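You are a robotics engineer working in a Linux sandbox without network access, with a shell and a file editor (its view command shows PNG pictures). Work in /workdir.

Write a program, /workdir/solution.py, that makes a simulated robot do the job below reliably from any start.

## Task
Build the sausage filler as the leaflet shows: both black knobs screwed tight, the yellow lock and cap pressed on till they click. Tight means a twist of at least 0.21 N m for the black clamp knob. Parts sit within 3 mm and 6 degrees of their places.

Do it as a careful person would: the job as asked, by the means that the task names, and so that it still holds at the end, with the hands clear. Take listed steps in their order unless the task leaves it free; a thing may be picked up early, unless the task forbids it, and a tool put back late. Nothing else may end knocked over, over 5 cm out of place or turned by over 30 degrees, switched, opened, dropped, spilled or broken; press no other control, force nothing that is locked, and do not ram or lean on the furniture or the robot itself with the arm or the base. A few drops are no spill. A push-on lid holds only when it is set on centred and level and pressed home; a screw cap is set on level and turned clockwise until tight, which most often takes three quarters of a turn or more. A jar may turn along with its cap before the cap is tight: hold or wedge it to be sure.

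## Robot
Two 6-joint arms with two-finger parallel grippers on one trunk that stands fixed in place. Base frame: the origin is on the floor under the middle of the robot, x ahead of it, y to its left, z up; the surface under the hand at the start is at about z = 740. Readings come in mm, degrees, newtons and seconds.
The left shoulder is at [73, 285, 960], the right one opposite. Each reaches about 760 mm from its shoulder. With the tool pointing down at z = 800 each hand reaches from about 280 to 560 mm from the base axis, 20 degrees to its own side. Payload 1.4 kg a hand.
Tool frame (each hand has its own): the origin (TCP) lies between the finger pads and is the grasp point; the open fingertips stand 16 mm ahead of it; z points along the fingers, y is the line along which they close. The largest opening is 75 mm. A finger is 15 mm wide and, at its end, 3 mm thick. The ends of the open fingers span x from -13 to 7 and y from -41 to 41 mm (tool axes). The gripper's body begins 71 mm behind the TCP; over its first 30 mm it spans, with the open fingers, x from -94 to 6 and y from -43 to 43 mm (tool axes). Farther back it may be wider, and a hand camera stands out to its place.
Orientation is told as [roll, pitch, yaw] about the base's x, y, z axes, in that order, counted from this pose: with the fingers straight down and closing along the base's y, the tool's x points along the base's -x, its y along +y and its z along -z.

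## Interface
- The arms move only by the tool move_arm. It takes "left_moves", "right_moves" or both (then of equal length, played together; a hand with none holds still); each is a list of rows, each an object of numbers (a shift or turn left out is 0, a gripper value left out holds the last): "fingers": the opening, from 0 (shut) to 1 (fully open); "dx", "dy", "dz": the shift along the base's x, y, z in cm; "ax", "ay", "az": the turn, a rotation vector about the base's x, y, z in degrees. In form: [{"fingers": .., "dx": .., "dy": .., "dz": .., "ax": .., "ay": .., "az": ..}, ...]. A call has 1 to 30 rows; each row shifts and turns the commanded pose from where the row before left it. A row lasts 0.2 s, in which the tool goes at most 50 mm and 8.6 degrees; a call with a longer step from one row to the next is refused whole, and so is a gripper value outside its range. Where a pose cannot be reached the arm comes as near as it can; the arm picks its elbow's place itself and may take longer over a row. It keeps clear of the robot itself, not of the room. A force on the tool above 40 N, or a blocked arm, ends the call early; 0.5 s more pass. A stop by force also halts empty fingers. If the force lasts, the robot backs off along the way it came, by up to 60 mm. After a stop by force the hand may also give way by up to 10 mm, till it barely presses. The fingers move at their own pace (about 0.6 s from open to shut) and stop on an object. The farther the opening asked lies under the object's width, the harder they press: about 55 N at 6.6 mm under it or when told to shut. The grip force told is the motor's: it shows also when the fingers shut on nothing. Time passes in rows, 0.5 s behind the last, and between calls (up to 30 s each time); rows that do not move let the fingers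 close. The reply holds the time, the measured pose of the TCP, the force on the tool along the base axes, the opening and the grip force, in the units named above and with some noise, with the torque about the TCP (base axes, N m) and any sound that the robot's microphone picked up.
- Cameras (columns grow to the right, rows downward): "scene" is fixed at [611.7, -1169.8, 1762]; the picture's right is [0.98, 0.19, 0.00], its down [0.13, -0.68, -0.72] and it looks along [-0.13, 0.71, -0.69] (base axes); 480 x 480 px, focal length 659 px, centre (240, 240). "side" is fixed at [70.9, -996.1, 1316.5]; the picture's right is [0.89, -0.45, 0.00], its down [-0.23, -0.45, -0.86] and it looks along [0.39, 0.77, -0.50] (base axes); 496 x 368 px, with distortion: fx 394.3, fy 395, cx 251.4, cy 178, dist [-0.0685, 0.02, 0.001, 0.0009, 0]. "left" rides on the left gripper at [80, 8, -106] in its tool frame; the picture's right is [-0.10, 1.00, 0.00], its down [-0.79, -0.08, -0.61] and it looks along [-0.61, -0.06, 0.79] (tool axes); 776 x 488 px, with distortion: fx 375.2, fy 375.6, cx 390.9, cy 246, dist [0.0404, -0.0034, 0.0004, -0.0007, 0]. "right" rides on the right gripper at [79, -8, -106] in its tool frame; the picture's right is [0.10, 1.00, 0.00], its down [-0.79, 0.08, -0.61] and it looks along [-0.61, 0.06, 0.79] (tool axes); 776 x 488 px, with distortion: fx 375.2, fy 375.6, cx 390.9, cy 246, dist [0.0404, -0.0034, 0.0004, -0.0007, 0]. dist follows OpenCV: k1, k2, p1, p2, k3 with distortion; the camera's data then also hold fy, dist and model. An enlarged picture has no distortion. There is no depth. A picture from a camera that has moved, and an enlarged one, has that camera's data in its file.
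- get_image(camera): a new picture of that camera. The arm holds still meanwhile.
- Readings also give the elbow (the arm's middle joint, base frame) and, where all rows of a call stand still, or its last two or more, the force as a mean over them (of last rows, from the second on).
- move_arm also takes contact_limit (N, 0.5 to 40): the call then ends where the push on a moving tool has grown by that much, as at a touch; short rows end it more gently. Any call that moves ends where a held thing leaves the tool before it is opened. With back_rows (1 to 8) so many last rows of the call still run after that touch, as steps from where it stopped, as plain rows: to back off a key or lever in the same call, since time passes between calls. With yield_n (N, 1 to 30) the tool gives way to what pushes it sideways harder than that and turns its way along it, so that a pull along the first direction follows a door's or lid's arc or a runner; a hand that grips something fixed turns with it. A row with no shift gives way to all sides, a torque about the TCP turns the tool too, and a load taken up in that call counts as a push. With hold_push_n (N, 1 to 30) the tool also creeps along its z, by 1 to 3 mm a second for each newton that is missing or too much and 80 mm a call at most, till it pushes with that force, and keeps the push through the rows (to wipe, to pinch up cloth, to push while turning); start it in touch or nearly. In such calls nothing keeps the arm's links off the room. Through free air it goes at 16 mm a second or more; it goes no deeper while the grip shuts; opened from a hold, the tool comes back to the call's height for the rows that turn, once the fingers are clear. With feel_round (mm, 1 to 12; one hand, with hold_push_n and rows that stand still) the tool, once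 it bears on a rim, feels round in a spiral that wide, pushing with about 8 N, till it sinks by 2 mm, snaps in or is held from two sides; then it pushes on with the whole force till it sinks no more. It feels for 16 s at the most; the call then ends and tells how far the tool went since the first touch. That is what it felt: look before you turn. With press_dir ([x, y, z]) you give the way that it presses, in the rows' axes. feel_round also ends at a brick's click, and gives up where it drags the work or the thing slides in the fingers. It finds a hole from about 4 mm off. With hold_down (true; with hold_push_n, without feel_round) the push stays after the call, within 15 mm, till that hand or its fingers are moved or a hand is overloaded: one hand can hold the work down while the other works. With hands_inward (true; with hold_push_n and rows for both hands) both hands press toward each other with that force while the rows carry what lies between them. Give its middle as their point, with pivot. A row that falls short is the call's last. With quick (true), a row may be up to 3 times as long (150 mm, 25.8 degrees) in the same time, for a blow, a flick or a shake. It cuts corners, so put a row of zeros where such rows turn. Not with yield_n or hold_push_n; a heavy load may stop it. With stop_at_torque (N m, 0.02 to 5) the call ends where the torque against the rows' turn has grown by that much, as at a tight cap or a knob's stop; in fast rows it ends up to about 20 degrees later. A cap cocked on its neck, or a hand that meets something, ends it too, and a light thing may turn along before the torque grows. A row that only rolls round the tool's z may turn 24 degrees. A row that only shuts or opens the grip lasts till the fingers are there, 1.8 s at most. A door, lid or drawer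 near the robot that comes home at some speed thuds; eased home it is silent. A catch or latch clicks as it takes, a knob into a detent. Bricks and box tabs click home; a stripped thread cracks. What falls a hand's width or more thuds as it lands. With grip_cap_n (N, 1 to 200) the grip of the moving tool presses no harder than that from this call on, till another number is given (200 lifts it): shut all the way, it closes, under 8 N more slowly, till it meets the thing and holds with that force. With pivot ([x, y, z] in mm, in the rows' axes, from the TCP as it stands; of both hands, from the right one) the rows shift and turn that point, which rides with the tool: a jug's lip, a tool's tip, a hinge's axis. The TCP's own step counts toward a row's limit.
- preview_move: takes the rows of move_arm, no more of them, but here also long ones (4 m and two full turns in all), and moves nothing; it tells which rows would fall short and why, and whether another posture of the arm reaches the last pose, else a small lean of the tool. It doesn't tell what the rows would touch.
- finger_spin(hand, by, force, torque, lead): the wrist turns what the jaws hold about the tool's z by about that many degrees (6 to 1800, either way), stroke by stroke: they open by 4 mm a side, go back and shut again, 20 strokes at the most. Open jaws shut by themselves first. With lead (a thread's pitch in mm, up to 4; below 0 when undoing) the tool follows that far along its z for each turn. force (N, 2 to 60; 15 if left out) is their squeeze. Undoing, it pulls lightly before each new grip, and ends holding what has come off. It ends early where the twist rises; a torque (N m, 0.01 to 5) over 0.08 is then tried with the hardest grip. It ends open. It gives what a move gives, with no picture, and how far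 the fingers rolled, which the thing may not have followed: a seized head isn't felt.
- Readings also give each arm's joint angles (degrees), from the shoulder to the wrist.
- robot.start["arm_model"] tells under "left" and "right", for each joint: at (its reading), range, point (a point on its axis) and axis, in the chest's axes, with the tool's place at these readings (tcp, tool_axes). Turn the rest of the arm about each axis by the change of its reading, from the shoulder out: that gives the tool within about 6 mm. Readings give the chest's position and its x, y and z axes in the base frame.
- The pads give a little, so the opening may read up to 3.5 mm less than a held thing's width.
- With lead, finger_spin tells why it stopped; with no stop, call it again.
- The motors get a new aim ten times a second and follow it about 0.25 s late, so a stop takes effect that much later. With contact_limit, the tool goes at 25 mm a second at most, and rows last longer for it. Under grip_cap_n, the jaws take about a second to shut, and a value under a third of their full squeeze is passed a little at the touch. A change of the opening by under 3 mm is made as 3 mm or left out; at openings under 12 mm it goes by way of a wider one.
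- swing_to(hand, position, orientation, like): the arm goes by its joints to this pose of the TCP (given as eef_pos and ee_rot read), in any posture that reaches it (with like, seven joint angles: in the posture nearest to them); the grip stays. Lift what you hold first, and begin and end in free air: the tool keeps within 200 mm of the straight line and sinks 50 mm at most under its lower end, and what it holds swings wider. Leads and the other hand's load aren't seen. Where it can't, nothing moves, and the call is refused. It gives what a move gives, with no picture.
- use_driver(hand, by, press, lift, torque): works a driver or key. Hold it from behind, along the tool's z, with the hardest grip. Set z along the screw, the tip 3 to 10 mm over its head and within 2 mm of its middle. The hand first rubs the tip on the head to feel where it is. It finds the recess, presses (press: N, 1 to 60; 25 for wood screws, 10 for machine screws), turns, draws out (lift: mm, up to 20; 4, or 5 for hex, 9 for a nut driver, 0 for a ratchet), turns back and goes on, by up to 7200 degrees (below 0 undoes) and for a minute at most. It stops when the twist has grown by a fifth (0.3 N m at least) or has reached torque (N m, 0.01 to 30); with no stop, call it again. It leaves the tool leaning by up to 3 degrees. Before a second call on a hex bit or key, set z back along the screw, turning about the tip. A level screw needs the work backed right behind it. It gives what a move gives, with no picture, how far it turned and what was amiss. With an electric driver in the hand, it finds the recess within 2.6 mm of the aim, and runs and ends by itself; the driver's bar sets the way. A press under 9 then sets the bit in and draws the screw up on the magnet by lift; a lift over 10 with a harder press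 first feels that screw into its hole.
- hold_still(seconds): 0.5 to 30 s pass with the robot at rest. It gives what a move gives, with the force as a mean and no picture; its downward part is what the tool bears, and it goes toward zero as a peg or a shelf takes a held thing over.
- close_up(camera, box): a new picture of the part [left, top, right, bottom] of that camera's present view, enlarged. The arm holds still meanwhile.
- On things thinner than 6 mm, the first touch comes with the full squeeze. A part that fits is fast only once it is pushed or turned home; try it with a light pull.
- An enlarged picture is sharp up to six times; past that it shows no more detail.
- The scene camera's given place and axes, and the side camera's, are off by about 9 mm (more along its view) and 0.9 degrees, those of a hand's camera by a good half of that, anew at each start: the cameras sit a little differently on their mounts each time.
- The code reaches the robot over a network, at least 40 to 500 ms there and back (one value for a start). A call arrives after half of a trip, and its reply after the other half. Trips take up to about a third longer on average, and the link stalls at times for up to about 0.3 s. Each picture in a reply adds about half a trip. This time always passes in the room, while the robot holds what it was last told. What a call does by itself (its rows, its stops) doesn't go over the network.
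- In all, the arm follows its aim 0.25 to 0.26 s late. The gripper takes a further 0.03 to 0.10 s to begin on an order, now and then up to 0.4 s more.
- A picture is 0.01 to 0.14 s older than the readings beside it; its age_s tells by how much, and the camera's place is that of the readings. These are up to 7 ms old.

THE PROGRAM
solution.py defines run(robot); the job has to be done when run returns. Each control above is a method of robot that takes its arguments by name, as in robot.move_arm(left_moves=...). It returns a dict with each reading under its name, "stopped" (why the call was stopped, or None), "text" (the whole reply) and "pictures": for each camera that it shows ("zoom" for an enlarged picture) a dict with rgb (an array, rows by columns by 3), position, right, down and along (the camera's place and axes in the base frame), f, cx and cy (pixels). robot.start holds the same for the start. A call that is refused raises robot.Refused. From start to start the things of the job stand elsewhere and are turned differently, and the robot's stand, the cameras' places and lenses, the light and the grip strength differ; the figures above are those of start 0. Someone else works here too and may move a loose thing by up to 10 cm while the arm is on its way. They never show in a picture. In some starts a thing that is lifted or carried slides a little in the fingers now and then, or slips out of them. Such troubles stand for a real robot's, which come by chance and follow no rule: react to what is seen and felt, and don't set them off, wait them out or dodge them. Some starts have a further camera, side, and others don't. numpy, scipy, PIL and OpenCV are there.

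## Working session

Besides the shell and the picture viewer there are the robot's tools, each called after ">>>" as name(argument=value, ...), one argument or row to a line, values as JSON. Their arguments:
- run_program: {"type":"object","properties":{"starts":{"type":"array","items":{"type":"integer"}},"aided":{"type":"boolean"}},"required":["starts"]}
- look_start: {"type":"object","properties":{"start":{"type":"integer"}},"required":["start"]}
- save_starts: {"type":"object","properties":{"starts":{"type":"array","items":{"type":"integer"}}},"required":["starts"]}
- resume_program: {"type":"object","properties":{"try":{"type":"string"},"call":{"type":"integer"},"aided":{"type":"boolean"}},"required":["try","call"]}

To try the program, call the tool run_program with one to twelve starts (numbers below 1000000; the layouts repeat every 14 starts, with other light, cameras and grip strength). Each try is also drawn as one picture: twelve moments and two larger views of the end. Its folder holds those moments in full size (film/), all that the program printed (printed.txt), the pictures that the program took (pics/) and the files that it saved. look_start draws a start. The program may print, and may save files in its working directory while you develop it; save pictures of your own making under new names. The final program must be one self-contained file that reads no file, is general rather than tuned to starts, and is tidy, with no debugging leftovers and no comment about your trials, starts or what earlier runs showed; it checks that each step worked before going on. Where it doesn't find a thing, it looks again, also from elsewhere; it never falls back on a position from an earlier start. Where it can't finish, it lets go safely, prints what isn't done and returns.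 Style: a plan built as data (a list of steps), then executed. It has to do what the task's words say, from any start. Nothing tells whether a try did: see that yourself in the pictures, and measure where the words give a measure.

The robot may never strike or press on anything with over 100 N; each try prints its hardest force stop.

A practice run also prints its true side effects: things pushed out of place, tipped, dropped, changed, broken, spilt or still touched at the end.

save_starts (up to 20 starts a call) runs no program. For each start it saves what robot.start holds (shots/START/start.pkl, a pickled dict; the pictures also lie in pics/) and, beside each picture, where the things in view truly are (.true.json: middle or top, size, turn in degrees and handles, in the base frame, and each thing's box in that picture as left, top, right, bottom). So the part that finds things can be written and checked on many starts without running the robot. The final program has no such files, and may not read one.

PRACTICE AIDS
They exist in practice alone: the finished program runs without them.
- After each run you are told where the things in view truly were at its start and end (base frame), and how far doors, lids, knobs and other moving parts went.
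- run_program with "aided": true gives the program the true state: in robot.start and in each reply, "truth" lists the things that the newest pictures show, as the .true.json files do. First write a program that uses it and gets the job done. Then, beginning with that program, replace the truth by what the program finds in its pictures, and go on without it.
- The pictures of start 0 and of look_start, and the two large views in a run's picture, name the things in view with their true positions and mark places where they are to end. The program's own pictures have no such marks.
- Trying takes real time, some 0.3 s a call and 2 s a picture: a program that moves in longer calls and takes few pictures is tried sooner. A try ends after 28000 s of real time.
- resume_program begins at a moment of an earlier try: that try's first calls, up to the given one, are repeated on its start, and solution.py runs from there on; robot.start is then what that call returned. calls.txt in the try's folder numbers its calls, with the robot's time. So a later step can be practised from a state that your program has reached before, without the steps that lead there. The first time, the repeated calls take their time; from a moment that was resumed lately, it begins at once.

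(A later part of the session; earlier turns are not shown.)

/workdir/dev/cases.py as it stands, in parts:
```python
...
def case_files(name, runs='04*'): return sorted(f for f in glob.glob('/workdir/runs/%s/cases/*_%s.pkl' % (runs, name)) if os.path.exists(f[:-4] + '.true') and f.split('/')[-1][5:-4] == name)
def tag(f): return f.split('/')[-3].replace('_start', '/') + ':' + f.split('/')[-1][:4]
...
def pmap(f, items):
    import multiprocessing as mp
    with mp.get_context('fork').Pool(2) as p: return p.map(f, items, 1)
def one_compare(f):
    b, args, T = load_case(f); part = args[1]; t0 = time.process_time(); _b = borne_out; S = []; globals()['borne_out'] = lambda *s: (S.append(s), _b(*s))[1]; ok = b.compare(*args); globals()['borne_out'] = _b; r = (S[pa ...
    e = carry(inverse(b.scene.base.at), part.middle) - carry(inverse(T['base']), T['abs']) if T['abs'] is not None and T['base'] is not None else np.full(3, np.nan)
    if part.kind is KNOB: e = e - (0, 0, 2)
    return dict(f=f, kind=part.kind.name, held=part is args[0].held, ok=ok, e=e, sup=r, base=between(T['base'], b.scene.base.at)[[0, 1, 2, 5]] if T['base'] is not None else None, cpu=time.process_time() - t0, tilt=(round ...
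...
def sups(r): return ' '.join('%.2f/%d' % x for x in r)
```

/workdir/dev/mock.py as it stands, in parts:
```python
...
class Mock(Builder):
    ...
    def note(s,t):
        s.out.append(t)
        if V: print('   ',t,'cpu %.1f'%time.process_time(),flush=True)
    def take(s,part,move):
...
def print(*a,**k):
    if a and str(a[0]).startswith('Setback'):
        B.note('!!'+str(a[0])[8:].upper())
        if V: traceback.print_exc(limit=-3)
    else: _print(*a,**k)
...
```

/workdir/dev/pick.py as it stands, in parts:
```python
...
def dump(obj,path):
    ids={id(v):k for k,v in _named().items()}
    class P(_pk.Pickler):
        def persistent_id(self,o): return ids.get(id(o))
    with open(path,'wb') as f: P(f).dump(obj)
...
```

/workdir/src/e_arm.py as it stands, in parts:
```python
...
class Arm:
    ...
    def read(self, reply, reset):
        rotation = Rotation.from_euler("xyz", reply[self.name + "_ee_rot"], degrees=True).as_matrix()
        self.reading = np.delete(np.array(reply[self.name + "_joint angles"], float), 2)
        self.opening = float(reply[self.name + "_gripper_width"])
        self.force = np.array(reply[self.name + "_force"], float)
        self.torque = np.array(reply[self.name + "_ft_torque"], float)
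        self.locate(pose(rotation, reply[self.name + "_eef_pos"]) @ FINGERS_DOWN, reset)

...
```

View /tmp/m.png

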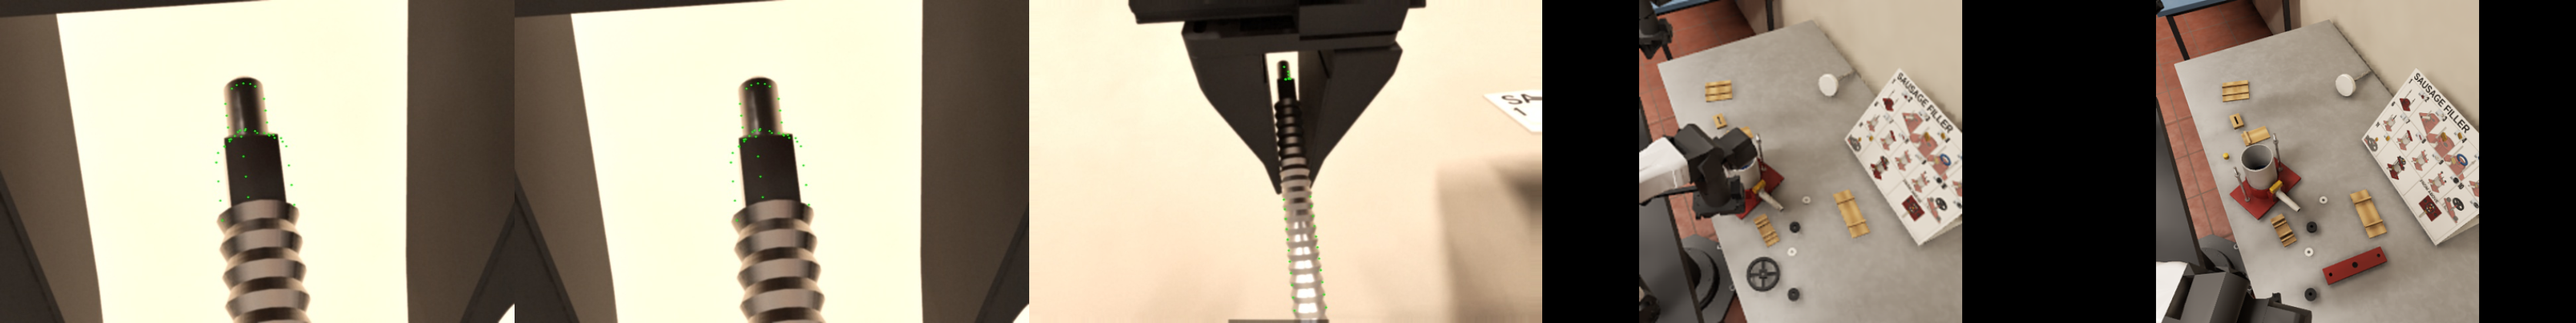

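```bash
cd /workdir; cat src/l_planning.py
```

```text
# ---------------------------------------------------------------- keeping clear

LINK_RADIUS = 44.0
HAND_MARGINS = np.r_[np.tile(np.interp(FINGER_POINTS[:, 2], (-60, -5), (6, 1)), 2), np.full(len(HOUSING_POINTS), 7.0)]
TABLE_MARGINS = np.r_[np.tile(np.interp(FINGER_POINTS[:, 2], (-50, 0), (4, -2.5)), 2), np.zeros(len(HOUSING_POINTS))]


def link_points(arm, joints):
    """Points on the axes of the upper arm, the forearm, the wrist and its motor."""
    places = carry(arm.root, chain(arm.side, joints)[1])
    shares = [np.linspace(0, 1, count + 1)[1:, None] for count in (8, 8, 3, 3)]
    links = [places[..., k:k + 1, :] * (1 - share) + places[..., k + 1:k + 2, :] * share for k, share in enumerate(shares)]
    return np.concatenate(links, -2)[..., 3:, :]


class Limb:
    """An arm and its load, standing still, as a thing to keep clear of."""

    def __init__(self, arm, rise=0.0):
        self.links = link_points(arm, arm.joints) + rise * UP
        bodies = [Body(HOUSING, arm.tool), *arm.hand()[:2], *filter(None, [arm.held])]
        self.bodies = [Body(body.shape, shift(z=rise) @ body.at) for body in bodies]

    def gaps(self, points):
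        gaps = np.min([body.gaps(points, 105.0) for body in self.bodies], 0)
        near = ((points > self.links.min(0) - 120) & (points < self.links.max(0) + 120)).all(1)
        away = np.linalg.norm(points[near, None] - self.links, axis=2).min(1) - LINK_RADIUS
        gaps[near] = np.minimum(gaps[near], away)
        return gaps - 28


def clearance(arm, joints, opening, obstacles, load=None):
    """How much room, beyond the least that it needs, the arm has in each of these postures."""
    joints = np.atleast_2d(joints)
    own = hand_skin(opening) if load is None else np.vstack([hand_skin(opening), load])
    tools, links = arm.tools(joints), link_points(arm, joints)
    points = np.concatenate([own @ tools[:, :3, :3].transpose(0, 2, 1) + tools[:, None, :3, 3], links], 1)
    rest = np.r_[np.zeros(len(own) - len(HAND_MARGINS)), np.full(links.shape[1], LINK_RADIUS + 5)]
    gaps = np.min([thing.gaps(points.reshape(-1, 3)) for thing in (Body(STAND, np.eye(4)), *obstacles)], 0)
    return np.minimum(gaps.reshape(len(joints), -1) - np.r_[HAND_MARGINS, rest],
                      points[..., 2] - TABLE - np.r_[TABLE_MARGINS, rest]).min(1)


def strain(arm, joints):
    """How awkward postures are for fine work; without end where they cannot be taken."""
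    room, joints = headroom(joints), np.nan_to_num(joints)
    tools, places = chain(arm.side, joints)
    radius = np.linalg.norm((tools[..., :3, 3] - arm.shoulder)[..., :2], axis=-1)
    bend = np.maximum(joints[..., 2] - ELBOW_BEND, 1)
    cost = (5 / np.maximum(room, 1) + ((joints[..., 4] - 90) / 45) ** 2 + (joints[..., 5] / 110) ** 2
            + (30 / bend) ** 4 + (radius / 520) ** 4 + (210 / np.maximum(radius, 1)) ** 4)
    clear = STAND.distance(places[..., 2:, :]).min(-1) > LINK_RADIUS + 12
    return np.where((room > 2.5) & (bend > 16) & clear, cost, np.inf)


def straight(start, goal):
    """Poses along the straight line between two."""
    move = between(start, goal)
    count = int(max(norm(move[:3]) / 6, norm(move[3:]) / 3)) + 2
    return np.array([nudged(start, share * move) for share in np.linspace(0, 1, count)])


def route(arm, goal, obstacles, margin=16.0):
    """Postures through which the arm gets to the goal with room to spare; None if there is no way."""
    load = None if arm.held is None else carry(arm.grip, arm.held.shape.skin[:350])
    ends = np.array([arm.joints, goal])
    end_tools, end_room = arm.tools(ends), clearance(arm, ends, arm.opening, obstacles, load)

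    def passable(a, b):
        joints = np.linspace(a, b, int(np.abs(b - a).max() / 1.5) + 2)
        for some in (joints[::6], joints):
            away = np.linalg.norm(arm.tools(some)[:, None, :3, 3] - end_tools[:, :3, 3], axis=2)
            need = np.minimum(margin, (end_room - 3 + 0.1 * away).min(1))
            if (clearance(arm, some, arm.opening, obstacles, load) < need).any():
                return False
        return True

    if passable(*ends):
        return list(ends)
    nodes = [*ends]
    for tool, joints in zip(end_tools, ends):
        for rise, back, tilt in itertools.product((45, 100, 170, 240), (0, 70, 150), (0, 14)):
            own = turn("z", -arm.side * joints[0])[:3, :3]
            nodes.append(arm.solve(nudged(tool, np.r_[own @ (-back, 0, rise), own @ (0, -tilt, 0)])))
        nodes += [arm.solve(nudged(tool, step)) for step in CHANCE.normal((0, 0, 50, 0, 0, 0), (55, 55, 45, 10, 10, 15), (30, 6))]
    for _ in range(40):
        swing = -arm.side * CHANCE.uniform(ends[:, 0].min() - 12, ends[:, 0].max() + 12)
        nodes.append(arm.posture(swing, *CHANCE.uniform((230, 0, 0, 880), (560, 45, 0, 1120))))
        nodes[-1][5] = CHANCE.uniform(*np.sort(ends[:, 5]))
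    nodes = np.array(nodes[2:])[np.isfinite(strain(arm, np.array(nodes[2:])))]
    nodes = np.vstack([ends, nodes[clearance(arm, nodes, arm.opening, obstacles, load) > 0.6 * margin]])
    costs = np.linalg.norm((nodes[:, None] - nodes) * (1, 1, 0.8, 0.7, 0.7, 0.5), axis=2) + 15
    checked = {(0, 1)}
    costs[0, 1] = costs[1, 0] = np.inf
    for _ in range(250):
        before, way = dijkstra(costs, indices=1, return_predecessors=True)[1], [0]
        while before[way[-1]] >= 0:
            way.append(before[way[-1]])
        if len(way) == 1:
            return None
        for a, b in zip(way, way[1:]):
            if (a, b) not in checked and not passable(nodes[a], nodes[b]):
                costs[a, b] = costs[b, a] = np.inf
                break
            checked.add((a, b))
        else:
            return list(nodes[way])
    return None


def framed(cameras, points):
    """The share of the points that a hand's camera, at each of these poses, has in its picture beside the shut fingers."""
    local = (points - cameras[:, None, :3, 3]) @ cameras[:, :3, :3]
    across, down = np.moveaxis(local[..., :2] / np.maximum(local[..., 2:], 1), -1, 0)
    return ((np.abs(across) < 0.95) & (np.abs(down) < 0.58) & (np.abs(across) > 0.8 * down + 0.15)).mean(1)


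def watch_posts(watcher, arm, scene, spot, sink):
    """New postures, best first, from which the watcher's camera sees the arm's work at a spot and leaves it room."""
    choices = vantages(watcher, spot, (190, 560), (0, 65), 12000, ((-0.6, -0.35), (0.6, 0.25)))
    cameras, work = watcher.tools(choices) @ watcher.mount, np.vstack([thing.skin for thing in (scene.base, *scene.built)])
    marks = [work[np.argsort(np.linalg.norm(work - spot, axis=1))[:400:10]]] + ([arm.held.skin[:40]] if arm.held else [])
    rays, own = cameras[:, :3, 3] - spot, unit((arm.tool @ arm.mount)[:2, 3] - spot[:2])
    away, novelty = np.linalg.norm(rays, axis=1), np.linalg.norm((cameras - watcher.tool @ watcher.mount)[:, :3, 3], axis=1)
    costs = (away / 250 + (rays[:, :2] @ own) ** 2 / (rays[:, :2] ** 2).sum(1) + ((rays[:, 2] / away - 0.55) / 0.3) ** 2
             + 0.15 * strain(watcher, choices) + 2 * np.exp(-(novelty / 90) ** 2)
             - 2 * framed(cameras, work[::len(work) // 60]) - 5 * framed(cameras, around(spot, np.array([35, 35, 20]))))
    limbs = [Limb(arm, rise) for rise in (-sink, 0, 30)]
    things = [scene.base, *scene.parts]
    posts = []
    for some in np.array_split(np.argsort(costs), len(costs) // 60 + 1):
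        if len(posts) < 25 and len(some):
            for k in some[clearance(watcher, choices[some], 0, [*scene.obstacles(), *limbs]) > 22][:15]:
                hidden = [np.any([body.hides(spot + rays[k], points) for body in (*limbs[1].bodies, *things)], 0).mean()
                          for points in marks]
                posts.append((costs[k] + 3 * sum(hidden), k))
    return [choices[k] for _, k in sorted(posts)]


# ---------------------------------------------------------------- choosing how to hold a part

HOVER = 40.0


@dataclass
class Move:
    """How a part goes from one place to another: both poses are those on which the grip lies."""
    arm: Arm
    grip: Grip
    shape: Shape
    source: np.ndarray
    goal: np.ndarray
    cost: float


def freed(grip):
    """The fingers' gap that lets go of a part."""
    return min(grip.width + 12, grip.opening, WIDEST)


def hold_costs(arm, holds, poses, rise):
    """The strain of each of the tool's poses on a part for each of the part's poses, there and lifted."""
    tools = poses[None] @ np.array(holds)[:, None]
    return (strain(arm, arm.solve(tools)) + strain(arm, arm.solve(shift(z=rise) @ tools))) / 2


def has_room(arm, tool, opening, rise, obstacles):
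    """Whether the hand can come straight down to this pose."""
    joints = arm.solve(np.array([shift(z=z) @ tool for z in spaced(0, rise, 14)]))
    return all(clearance(arm, some, opening, obstacles).min() > 0 for some in (joints[:1], joints[1:]))


def hemmed_in(tool, opening, obstacles):
    """Whether the hand could not rise from this pose straight up into free air."""
    points = (carry(tool, hand_skin(opening)[::3]) + np.outer(range(60, 241, 30), UP)[:, None]).reshape(-1, 3)
    return min(thing.gaps(points).min() for thing in obstacles) < 8


def can_take(arm, grip, part, source, obstacles):
    """Whether the hand has room to come down on a part and to shut, and the part to turn square in it."""
    tool, others = source @ grip.approach, [thing for thing in obstacles if thing is not part]
    if not has_room(arm, tool, grip.opening, HOVER, [part, *others]) or not has_room(arm, tool, grip.width, 1, others):
        return False
    turned = carry(tool @ inverse(grip.tool), part.shape.skin)
    return grip.skew is None or all(thing.gaps(turned).min() > min(4, thing.gaps(part.skin).min() - 1) for thing in others)


def takers(arms, part, obstacles):
    """The arms and grips that can take a part among the obstacles, easiest first, each with its cost."""
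    grips, sources = part.kind.grips, part.at @ part.kind.symmetry
    options = [(arm, grip, grip.cost + costs) for arm in arms
               for grip, costs in zip(grips, hold_costs(arm, [grip.approach for grip in grips], sources, HOVER))]
    for arm, grip, costs in sorted(options, key=lambda option: option[2].min()):
        for k in np.argsort(costs)[:np.isfinite(costs).sum()]:
            if can_take(arm, grip, part, sources[k], obstacles):
                yield arm, grip, costs[k]
                break


def plan_move(arms, part, goal, rise, obstacles, later, rough=False, effort=400):
    """The easiest way for one arm to take a part among the obstacles and to set it down among the later ones."""
    kind = part.kind
    grips = [grip for grip in kind.grips if rough or not grip.rough]
    sources, goals = part.at @ kind.symmetry, goal @ kind.symmetry
    options = []
    for arm in arms:
        taking = hold_costs(arm, [grip.approach for grip in grips], sources, HOVER)
        setting = 1.5 * hold_costs(arm, [grip.tool for grip in grips], goals, rise)
        options += [(grip.cost + a.min() + b.min(), arm, grip, a, b) for grip, a, b in zip(grips, taking, setting)]
    best, checks = None, itertools.count()

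    def easiest(poses, costs, fits):
        return next(((poses[k], costs[k]) for k in np.argsort(costs)[:np.isfinite(costs).sum()]
                     if next(checks) < effort and fits(poses[k])), (None, np.inf))

    for least, arm, grip, taking, setting in sorted(options, key=lambda option: option[0]):
        if least >= (best.cost if best else np.inf):
            break
        source, first = easiest(sources, taking, lambda at: can_take(arm, grip, part, at, obstacles))
        if source is not None:
            first += 2 * hemmed_in(source @ grip.approach, grip.opening, obstacles)
            target, second = easiest(goals, setting, lambda at: all(
                has_room(arm, at @ grip.tool, gap, height, later) for gap, height in ((freed(grip), rise), (grip.width, 1))))
            if grip.cost + first + second < (best.cost if best else np.inf):
                best = Move(arm, grip, part.shape, source, target, grip.cost + first + second)
    return best


def in_the_way(move, rise, parts):
    """Those of the parts that leave no room for a move, and the cells of the table that it needs."""
    arm, grip, taken = move.arm, move.grip, Body(move.shape, move.source)
    needed = [footprint(Body(shape, tool), 30) for tool in (move.source @ grip.approach, move.goal @ grip.tool)
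              for shape in (HOUSING, BLADE)]
    return [part for part in parts if not can_take(arm, grip, taken, move.source, [part])
            or not has_room(arm, move.goal @ grip.tool, freed(grip), rise, [part])], np.any(needed, 0)


@dataclass
class Stage:
    """The filler as it stands before a step, the pose at which the step's part is let go, and the room over it."""
    filler: list
    seat: np.ndarray
    rise: float


def staged(step, base):
    before = itertools.takewhile(lambda other: other is not step, PLAN)
    built = [Body(other.kind.shape, base @ other.seat) for other in before if other.action == "fit_part"]
    return Stage([Body(BASE, base), *built], base @ shift(z=step.release) @ step.seat, step.entries[0] + 14)


def last_fitting(kind):
    return [step for step in PLAN if step.action == "fit_part" and step.kind is kind][-1]


class Padded:
    """A body with a margin round it."""

    def __init__(self, body, margin):
        self.body, self.margin = body, margin

    def gaps(self, points):
        return self.body.gaps(points) - self.margin


def crowded(arms, scene, parts, base, margin):
    """Those of the parts that no hand could take when their turn comes, with the filler being built there."""
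    fixed, found = scene.obstacles(scene.base, *scene.parts), []
    for part in parts:
        filler = [Padded(body, margin) for body in staged(last_fitting(part.kind), base).filler]
        if not any(takers(arms, part, [*fixed, *filler])) and any(takers(arms, part, fixed)):
            found.append(part)
    return found


def parking_places(scene, part, taken, count=900):
    """Poses at which a part would lie free on the table, outside the cells that are taken."""
    for body in scene.bodies(part):
        taken = taken | footprint(body, 8 + 0.15 * (body.skin[:, 2].max() - TABLE))
    room = np.minimum(scene.room, distance_map(~taken))
    outline = carry(part.kind.lying, part.shape.skin[:80])
    spots = GROUND[(room > 30) & (GROUND[..., 0] > 240) & (GROUND[..., 0] < 660) & (np.abs(GROUND[..., 1]) < 600)]
    places = [shift(*spot) @ turn("z", CHANCE.uniform(0, 360)) for spot in CHANCE.permutation(spots)[:count]]
    places = [(on_map(room, carry(place, outline)).min(), place @ part.kind.lying) for place in places]
    return [(25 / free, place) for free, place in places if free > 18]


def plan_parking(arms, scene, part, taken, obstacles, stage):
    """A way to lay a part on a free spot from where it can be brought to its seat, or at least be taken again."""
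    kind, later = part.kind, scene.obstacles(part)
    then = [*scene.obstacles(part, scene.base, *scene.built), *stage.filler]
    holds = {arm: [] for arm in arms}
    for arm, grip, cost in itertools.islice(takers(arms, part, obstacles), 24):
        holds[arm].append((grip.tool, cost))
    fine = [grip for grip in kind.grips if not grip.rough and grip.skew is None]
    seating = {arm: np.minimum(hold_costs(arm, [grip.tool for grip in fine], stage.seat @ kind.symmetry, stage.rise).min(1), 20)
               + [grip.cost for grip in fine] for arm in arms}
    choices = []
    for cost, place in parking_places(scene, part, taken)[:250 * any(holds.values())]:
        poses = place @ kind.symmetry[::len(kind.symmetry) // 8 + 1]
        there = min((hold_costs(arm, tools, poses, HOVER).min(1) + costs).min()
                    for arm in arms if holds[arm] for tools, costs in [zip(*holds[arm])])
        if np.isfinite(there):
            onward = min((hold_costs(arm, [grip.tool for grip in fine], poses, HOVER).min(1) + seating[arm]).min() for arm in arms)
            choices.append((cost + there + onward + norm((place - part.at)[:3, 3]) / 400, Part(kind, place)))
    choices = [parked for cost, parked in sorted(choices, key=lambda choice: choice[0])[:12] if np.isfinite(cost)]
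    tests = [lambda parked: plan_move(arms, parked, stage.seat, stage.rise, then, then, effort=120),
             lambda parked: any(takers(arms, parked, then))]
    moves = (test(parked) and plan_move(arms, part, parked.at, HOVER, obstacles, later, True)
             for test in tests for parked in choices)
    return next(filter(None, moves), None)


# ---------------------------------------------------------------- choosing how to press and to turn

def press_poses(top, tilts=(8, 14, 20, 27, 35)):
    """The poses at which the shut fingertips stand on a point."""
    return np.array([pinch(top, heading, tilt, 0.3) for heading in range(0, 360, 10) for tilt in tilts])


def press_costs(arm, tools):
    """The strain of pressing down from these poses; it grows with the load on the soft wrist."""
    joints = arm.solve(tools)
    bend = np.linalg.norm(arm.give(np.nan_to_num(joints), -UP, (0, 0, 16))[..., 3:], axis=-1)
    return strain(arm, joints) + strain(arm, arm.solve(shift(z=15) @ tools)) / 2 + (bend / 0.2) ** 2


def plan_press(arms, top, obstacles, gap=0):
    """The arm and the tool's pose for pressing down on a point, or on both sides of it."""
    tools = press_poses(top)
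    options = [(cost, arm, tool) for arm in arms for cost, tool in zip(press_costs(arm, tools), tools) if np.isfinite(cost)]
    for _, arm, tool in sorted(options, key=lambda option: option[0]):
        if has_room(arm, tool, gap, 15, obstacles):
            return arm, tool
    raise Setback("no hand has the room to press")


def plan_strokes(arms, seat, obstacles):
    """The arm and the tool's poses, 5 degrees apart, for a long and easy clockwise stroke on a knob."""
    options = []
    for arm, grip in itertools.product(arms, [grip for grip in KNOB.grips if not grip.rough]):
        outward = shift(*seat[:3, 3]) @ turn("z", bearing(seat[:3, 3] - arm.shoulder))
        tools = np.array([outward @ turn("z", angle) @ grip.tool for angle in range(100, -101, -5)])
        joints = arm.solve(tools)
        costs = np.where(headroom(joints) > 5, strain(arm, joints), np.inf)
        costs[clearance(arm, np.nan_to_num(joints), grip.opening, obstacles) < 1] = np.inf
        options += [(costs[first:last].max() + grip.cost + 60 / (last - first - 3), arm, tools[first:last])
                    for first, last in itertools.combinations(range(len(tools) + 1), 2) if last - first > 8]
    cost, arm, tools = min(options, key=lambda option: option[0])
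    if np.isinf(cost):
        raise Setback("no hand can turn the knob")
    return arm, tools


# ---------------------------------------------------------------- choosing where the base goes

PLATE = np.vstack([np.c_[spaced(-95, 95, 12), np.full(17, y)] for y in (-70, -5, 60)]
                  + [np.c_[np.full(12, x), spaced(-70, 60, 12)] for x in (-95, 95)])
SWAY = 95.0


def placed(states, points):
    """Points of the base on the table for states (x, y, yaw) of the base."""
    return np.asarray(points, float) @ turns(2, states[..., 2])[..., :2, :2].swapaxes(-1, -2) + states[..., None, :2]


def state_pose(states):
    poses = np.zeros(states.shape[:-1] + (4, 4))
    poses[..., :3, :3], poses[..., :2, 3], poses[..., 2:, 3] = turns(2, states[..., 2]), states[..., :2], (TABLE, 1)
    return poses


def drawn(states, rods, pulls, steps=12):
    """The states that the base passes when one of its rods is drawn straight across the table."""
    passed = []
    for _ in range(steps):
        lever = rods[:, None] * ROD_X * turns(2, states[:, 2])[:, :2, 0]
        across = lever[:, ::-1] * (-1, 1)
        spin = (across * pulls).sum(1) / steps / (SWAY ** 2 + ROD_X ** 2)
        states = states + np.c_[pulls / steps - spin[:, None] * across, np.degrees(spin)]
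        passed.append(states)
    return np.array(passed)


@dataclass
class Need:
    """Ways to do an awkward step: the tool's poses on the base, low and lifted, the fingers' gaps and the costs."""
    tools: np.ndarray
    gaps: np.ndarray
    costs: np.ndarray
    filler: list


def bench_needs():
    needs = []
    for step in PLAN:
        if step.action == "press":
            stage, top = staged(last_fitting(step.kind), np.eye(4)), carry(step.seat, (0, 0, step.kind.shape.high[2] + 2))
            ways = [(tool, 0, 15, 0) for tool in press_poses(top, (14,))]
        elif step.kind in (NOZZLE, LOCK, BRIDGE):
            stage = staged(step, np.eye(4))
            ways = [(stage.seat @ spin @ grip.tool, freed(grip), stage.rise, grip.cost)
                    for grip in step.kind.grips for spin in step.kind.symmetry if not grip.rough and grip.skew is None]
        else:
            continue
        ways = [([tool, shift(z=rise) @ tool], gap, cost) for tool, gap, rise, cost in ways
                if all((body.distance(carry(tool, hand_skin(gap))) > HAND_MARGINS).all() for body in stage.filler)]
        needs.append(Need(*map(np.array, zip(*ways[::len(ways) // 20 + 1])), stage.filler))
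    return needs


def unmet(arms, needs, base, obstacles, margin):
    """How many of the needs find no hand that has room for them with the base at this pose."""
    def met(need):
        things = [*(Padded(thing, margin) for thing in (Body(STAND, np.eye(4)), *obstacles)),
                  *(Body(body.shape, base @ body.at) for body in need.filler)]
        return any(np.isfinite(strain(arm, joints)).all() and clearance(arm, joints, gap, things).min() > 0
                   for arm in arms for joints, gap in zip(arm.solve(base @ need.tools), need.gaps))

    return sum(not met(need) for need in needs)


def bench_costs(arms, needs, states):
    """How awkward the work is with the base in these states."""
    cells, back = np.unique(np.round(states / (8, 8, 4)) * (8, 8, 4), axis=0, return_inverse=True)
    costs = np.full((len(needs), len(cells)), 20.0)
    for arm, (cost, need) in itertools.product(arms, zip(costs, needs)):
        near = np.flatnonzero(np.linalg.norm(cells[:, :2] - arm.shoulder[:2], axis=1) < 540)
        for some in np.array_split(near, len(near) // 200 + 1):
            joints = arm.solve(state_pose(cells[some])[:, None, None] @ need.tools)
            awkward = strain(arm, joints) + np.maximum(9 - headroom(joints), 0)
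            cost[some] = np.minimum(cost[some], (awkward.mean(2) + need.costs).min(1))
    return costs.sum(0)[back.ravel()] + (np.maximum(340 - states[:, 0], 0) / 20) ** 2


def carrying_costs(arms, parts):
    """Gives a function that tells, for a pose of the base, how awkward it is to bring the parts to their seats."""
    grips = {part: [grip for grip in part.kind.grips if not grip.rough] for part in parts}
    taking = {(arm, part): hold_costs(arm, [grip.approach for grip in grips[part]], part.at @ part.kind.symmetry, HOVER).min(1)
              + [grip.cost for grip in grips[part]] for arm in arms for part in parts}

    def cost(part, base):
        stage, holds = staged(last_fitting(part.kind), base), [grip.tool for grip in grips[part]]
        seats = stage.seat @ part.kind.symmetry[::len(part.kind.symmetry) // 12 + 1]
        direct = min((taking[arm, part] + 1.5 * hold_costs(arm, holds, seats, stage.rise).min(1)).min() for arm in arms)
        return min(direct, 7 + part.shape.reach / 8)

    return lambda base: sum(cost(part, base) for part in parts) / 2


@dataclass
class Draw:
    """One pull on a rod: the poses that the base passes, where it is to end up, and the parts and cells in its way."""
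    rod: int
    poses: np.ndarray
    goal: np.ndarray
    in_the_way: list
    swept: np.ndarray


def plan_draws(arms, scene, needs, count=2400):
    """The first pulls of the best ways to draw the base to a better place in one or two pulls, best first."""
    start, fixed = np.r_[scene.base.at[:2, 3], bearing(scene.base.at[:, 0])], scene.obstacles(scene.base, *scene.parts)
    rooms = [scene.room, *(distance_map(~footprint(part, 0)) for part in scene.loose)]
    spare = [min(14, on_map(room, placed(start, PLATE)).min() - 2) for room in rooms]
    stuck = crowded(arms, scene, scene.loose, scene.base.at, 0)
    hard = np.array([True, *(part in stuck for part in scene.loose)])

    carrying = carrying_costs(arms, scene.loose)

    def flaws(base, margin):
        return 20 * (unmet(arms, needs, base, fixed, margin) + len(crowded(arms, scene, stuck, base, margin)))

    def rate(ways):
        states, costs, stages = np.tile(start, (len(ways), 1)), np.zeros(len(ways)), []
        for rods, pulls in zip(ways[:, :, 0].T, ways[:, :, 1:].swapaxes(0, 1)):
            hitch, length = states[:, :2] + rods[:, None] * ROD_X * turns(2, states[:, 2])[:, :2, 0], np.hypot(*pulls.T)
            radii = np.linalg.norm(np.array([hitch, hitch + pulls]) - [[[arm.shoulder[:2]]] for arm in arms], axis=3)
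            fine = (np.abs(radii - 500) < 180).all(1).any(0) & (np.abs(length - 150) < 130) & ((hitch + pulls)[:, 0] > 300)
            costs += np.where(length > 0, np.where(fine, 3 + length / 200, np.inf), 0)
            stages.append(drawn(states, rods, pulls))
            states = stages[-1][-1]
        passed = np.vstack(stages)
        plates = placed(passed[1::2], PLATE)
        touched = np.array([on_map(room, plates).min((0, 2)) < least for room, least in zip(rooms, spare)])
        fine = np.isfinite(costs) & ~touched[hard].any(0)
        costs[fine] += bench_costs(arms, needs, states[fine]) + touched[:, fine].sum(0)
        order = np.flatnonzero(fine)[np.argsort(costs[fine])]
        firsts = np.unique(np.c_[ways[order, 0, 0], np.round(states[order] / (25, 25, 12))], axis=0, return_index=True)[1]
        return order[np.sort(firsts)], costs, passed, touched[1:]

    ways = np.dstack([CHANCE.choice((-1, 1), (count, 2)), CHANCE.normal((-50, 0), 80, (count, 2, 2))])
    ways[::2, 1, 1:] = 0
    for spread in (30, 15, 8):
        best = ways[rate(ways)[0][:120]]
        ways = np.vstack([best, *(best + CHANCE.normal(0, (0, spread, spread), best.shape) * (best != 0) for _ in range(12))])
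    order, costs, passed, touched = rate(ways)
    idle = bench_costs(arms, needs, start[None])[0] + carrying(scene.base.at) + flaws(scene.base.at, 0)
    queue = sorted((costs[k] + carrying(state_pose(passed[-1, k])), False, k) for k in order[:70])
    while queue and queue[0][0] < idle:
        cost, checked, k = heapq.heappop(queue)
        goal = state_pose(passed[-1, k])
        if not checked:
            heapq.heappush(queue, (cost + flaws(goal, 10), True, k))
            continue
        swept = np.zeros(CELLS[::-1], np.uint8)
        for plate in (placed(start, PLATE), *placed(passed[:, k], PLATE)):
            cv2.fillConvexPoly(swept, cv2.convexHull(np.rint((plate - CORNER) / CELL).astype(np.int32)), 1)
        yield Draw(ways[k, 0, 0], state_pose(np.vstack([start, passed[2:12:3, k]])), goal,
                   list(itertools.compress(scene.loose, touched[:, k])), morph(swept, cv2.MORPH_DILATE, 15))


def plan_hitch(arms, draw, obstacles):
    """The arm and the tool's poses for a draw: before the rod, on it, at the pull's end, and clear again."""
    options = []
    rods = [carry(at, (draw.rod * ROD_X, 0, 0)) for at in draw.poses]
    for arm, skew, tilt, height in itertools.product(arms, range(-60, 61, 15), (56, 64), (85, 100, 115)):
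        tools = [hand_at(rod + height * UP, bearing(rod - arm.shoulder) + skew, tilt) @ shift(z=6) for rod in rods]
        away = [shift(*-55 * tool[:2, 2] / norm(tool[:2, 2])) @ tool for tool in (tools[0], tools[-1])]
        tools = np.array([away[0], *tools, away[1]])
        options.append((strain(arm, arm.solve(tools)).mean() + (height - 85) / 40, arm, tools))
    for cost, arm, tools in sorted(options, key=lambda option: option[0]):
        checks = zip(arm.solve(tools), [draw.poses[0], *draw.poses, draw.poses[-1]])
        if np.isfinite(cost) and all(clearance(arm, joints, 30, [*obstacles, Body(BASE, at)])[0] > 0 for joints, at in checks):
            return arm, tools
    return None
```

```bash
cd /workdir; export OMP_NUM_THREADS=1 OPENBLAS_NUM_THREADS=1; rm -rf /tmp/src_bak8; cp -r src /tmp/src_bak8; cat > /tmp/c6.py <<'E'
exec(open('/workdir/dev/cases.py').read())
def one(f):
    try: return one_compare(f)
    except Exception as e: return dict(f=f, kind='crash', ok=False, e=np.zeros(3), sup=[], held=0, tilt=repr(e), cpu=0)
fs = case_files('compare', sys.argv[1])
R = pmap(one, fs); pickle.dump(R, open('/tmp/cmp6.pkl', 'wb'))
for kind in sorted({r['kind'] for r in R}):
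    X = [r for r in R if r['kind'] == kind]; e = np.array([r['e'] for r in X if r['ok']]); n = np.abs(e).max(1) if len(e) else e
    print(kind, len(X), 'fail', sum(not r['ok'] for r in X), 'rms', np.sqrt(np.nanmean(e ** 2, 0)), '>2:', (n > 2).sum(), '>4:', (n > 4).sum(), 'cpu %.1f' % np.mean([r['cpu'] for r in X]))
for r in R:
    if np.abs(r['e']).max() > 3.5 or not r['ok']: print(tag(r['f']), r['kind'], r['held'], r['ok'], r['e'], sups(r['sup']), r['tilt'])
E
nohup python3 /tmp/c6.py '046*' > /tmp/c6.out 2>&1 &
cat src/a_geometry.py; cat dev/mk.sh; sed -n 1,66p src/b_shapes.py
```

```text
"""Builds the sausage filler of the leaflet with two arms, guided by the hand cameras.

Lengths are in mm and angles in degrees. A pose is a 4 x 4 matrix.
"""
import contextlib
import copy
import functools
import heapq
import itertools
import re
from dataclasses import dataclass, replace

import cv2
import numpy as np
from scipy.optimize import least_squares
from scipy.sparse.csgraph import dijkstra
from scipy.spatial.transform import Rotation

cv2.setNumThreads(1)

TABLE = 740.0
UP = np.array([0.0, 0.0, 1.0])
FINGERS_DOWN = np.diag([-1.0, 1.0, -1.0, 1.0])
CHANCE = np.random.default_rng(0)


class Setback(Exception):
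    """Something did not go as meant; the step may be tried again."""


class Stuck(Setback):
    """No way was found to move a part; the hands are empty."""


# ---------------------------------------------------------------- poses

def pose(rotation=None, position=(0, 0, 0)):
    out = np.eye(4)
    if rotation is not None:
        out[:3, :3] = rotation
    out[:3, 3] = position
    return out


def shift(x=0.0, y=0.0, z=0.0):
    return pose(None, (x, y, z))


def turn(axis, angle):
    """The turn about the x, y or z axis."""
    i, j = {"x": (1, 2), "y": (2, 0), "z": (0, 1)}[axis]
    out = np.eye(4)
    out[i, i] = out[j, j] = np.cos(np.radians(angle))
    out[j, i] = np.sin(np.radians(angle))
    out[i, j] = -out[j, i]
    return out


def inverse(a):
    return pose(a[:3, :3].T, -a[:3, :3].T @ a[:3, 3])


def carry(a, points):
    return np.asarray(points, float) @ a[:3, :3].T + a[:3, 3]


def nudged(a, step):
    """Pose a after a shift and a turn about its own origin, both in the outer axes."""
    spin = cv2.Rodrigues(np.radians(np.asarray(step[3:], float)))[0]
    return pose(spin @ a[:3, :3], a[:3, 3] + step[:3])


def between(a, b):
    """The step that takes pose a to pose b."""
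    spin = Rotation.from_matrix(b[:3, :3] @ a[:3, :3].T).as_rotvec(degrees=True)
    return np.r_[b[:3, 3] - a[:3, 3], spin]


def norm(v):
    return float(np.linalg.norm(v))


def unit(v):
    return v / norm(v)


def wrap(angle, period=360.0):
    return (angle + period / 2) % period - period / 2


def bearing(v):
    return float(np.degrees(np.arctan2(v[1], v[0])))


def lean(a):
    """How far the z axis of a pose is from the vertical."""
    return float(np.degrees(np.arccos(np.clip(a[2, 2], -1, 1))))


def hand_at(position, heading=0.0, tilt=0.0):
    """A tool pose with the camera looking along the heading and the fingers tilted that way."""
    return shift(*position) @ turn("z", heading) @ turn("y", -tilt) @ FINGERS_DOWN
#!/bin/bash
# mk.sh [-q] args...: mock on two cores
cd /workdir; export OMP_NUM_THREADS=1 OPENBLAS_NUM_THREADS=1; F=""; if [ "$1" = -q ]; then F=-q; shift; fi
printf '%s\n' "$@" | xargs -P 2 -I{} python3 dev/mock.py $F {} 2>&1 | sort -n -s
# ---------------------------------------------------------------- solids

def spaced(low, high, step=6.5):
    return np.linspace(low, high, int(np.ceil((high - low) / step)) + 1)


class Block:
    """A convex solid: a box, with corners cut off by further planes (normal, offset)."""

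    def __init__(self, low, high, cuts=()):
        self.low, self.high = np.array(low, float), np.array(high, float)
        planes = [(*n, d) for n, d in zip(np.eye(3), self.high)]
        planes += [(*-n, -d) for n, d in zip(np.eye(3), self.low)]
        planes += [np.array(cut) / norm(cut[:3]) for cut in cuts]
        planes = np.array(planes, float)
        self.normals, self.offsets = planes[:, :3], planes[:, 3]

    def distance(self, points):
        return (points @ self.normals.T - self.offsets).max(-1)

    def skin(self, step=6.5):
        grid = np.stack(np.meshgrid(*map(spaced, self.low, self.high, [step] * 3)), -1).reshape(-1, 3)
        beyond = grid @ self.normals.T - self.offsets
        grid -= np.maximum(beyond.max(1), 0)[:, None] * self.normals[beyond.argmax(1)]
        return grid[np.abs(self.distance(grid)) < 1e-6]

    def hides(self, eye, points):
        rate = (points - eye) @ self.normals.T
        rate[np.abs(rate) < 1e-9] = 1e-9
        t = (self.offsets - self.normals @ eye) / rate
        enter = np.where(rate < 0, t, 0).max(1)
        leave = np.where(rate > 0, t, 1).min(1)
        return (leave - enter) * np.linalg.norm(points - eye, axis=1) > 0.6


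class Tube:
    """A solid or hollow cylinder along z."""

    def __init__(self, radius, bottom, top, bore=0.0, at=(0, 0)):
        self.radius, self.bore, self.at = radius, bore, np.array(at, float)
        self.low = np.r_[self.at - radius, bottom]
        self.high = np.r_[self.at + radius, top]

    def distance(self, points):
        r = np.hypot(points[..., 0] - self.at[0], points[..., 1] - self.at[1])
        side = np.maximum(r - self.radius, self.bore - r) if self.bore else r - self.radius
        return np.maximum(side, np.maximum(self.low[2] - points[..., 2], points[..., 2] - self.high[2]))

    def skin(self):
        hoops = [(r, z) for r in spaced(self.bore, self.radius) for z in spaced(self.low[2], self.high[2])
                 if r in (self.radius, self.bore or None) or z in (self.low[2], self.high[2])]
        return np.vstack([circle(r, z, self.at, int(r) + 3)[:, :3] for r, z in hoops])

    def hides(self, eye, points):
        ray, start = points - eye, eye[:2] - self.at
        a, b = (ray[:, :2] ** 2).sum(1) + 1e-9, ray[:, :2] @ start
        rise = np.where(np.abs(ray[:, 2]) < 1e-9, 1e-9, ray[:, 2])
        ends = np.sort([(self.low[2] - eye[2]) / rise, (self.high[2] - eye[2]) / rise], 0).clip(0, 1)

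        def inside(radius):
            half = np.sqrt(np.maximum(b * b - a * (start @ start - radius ** 2), 0))
            return np.maximum(np.minimum((half - b) / a, ends[1]) - np.maximum((-half - b) / a, ends[0]), 0)

        return (inside(self.radius - 0.1) - inside(self.bore + 0.1)) * np.linalg.norm(ray, axis=1) > 0.6
```

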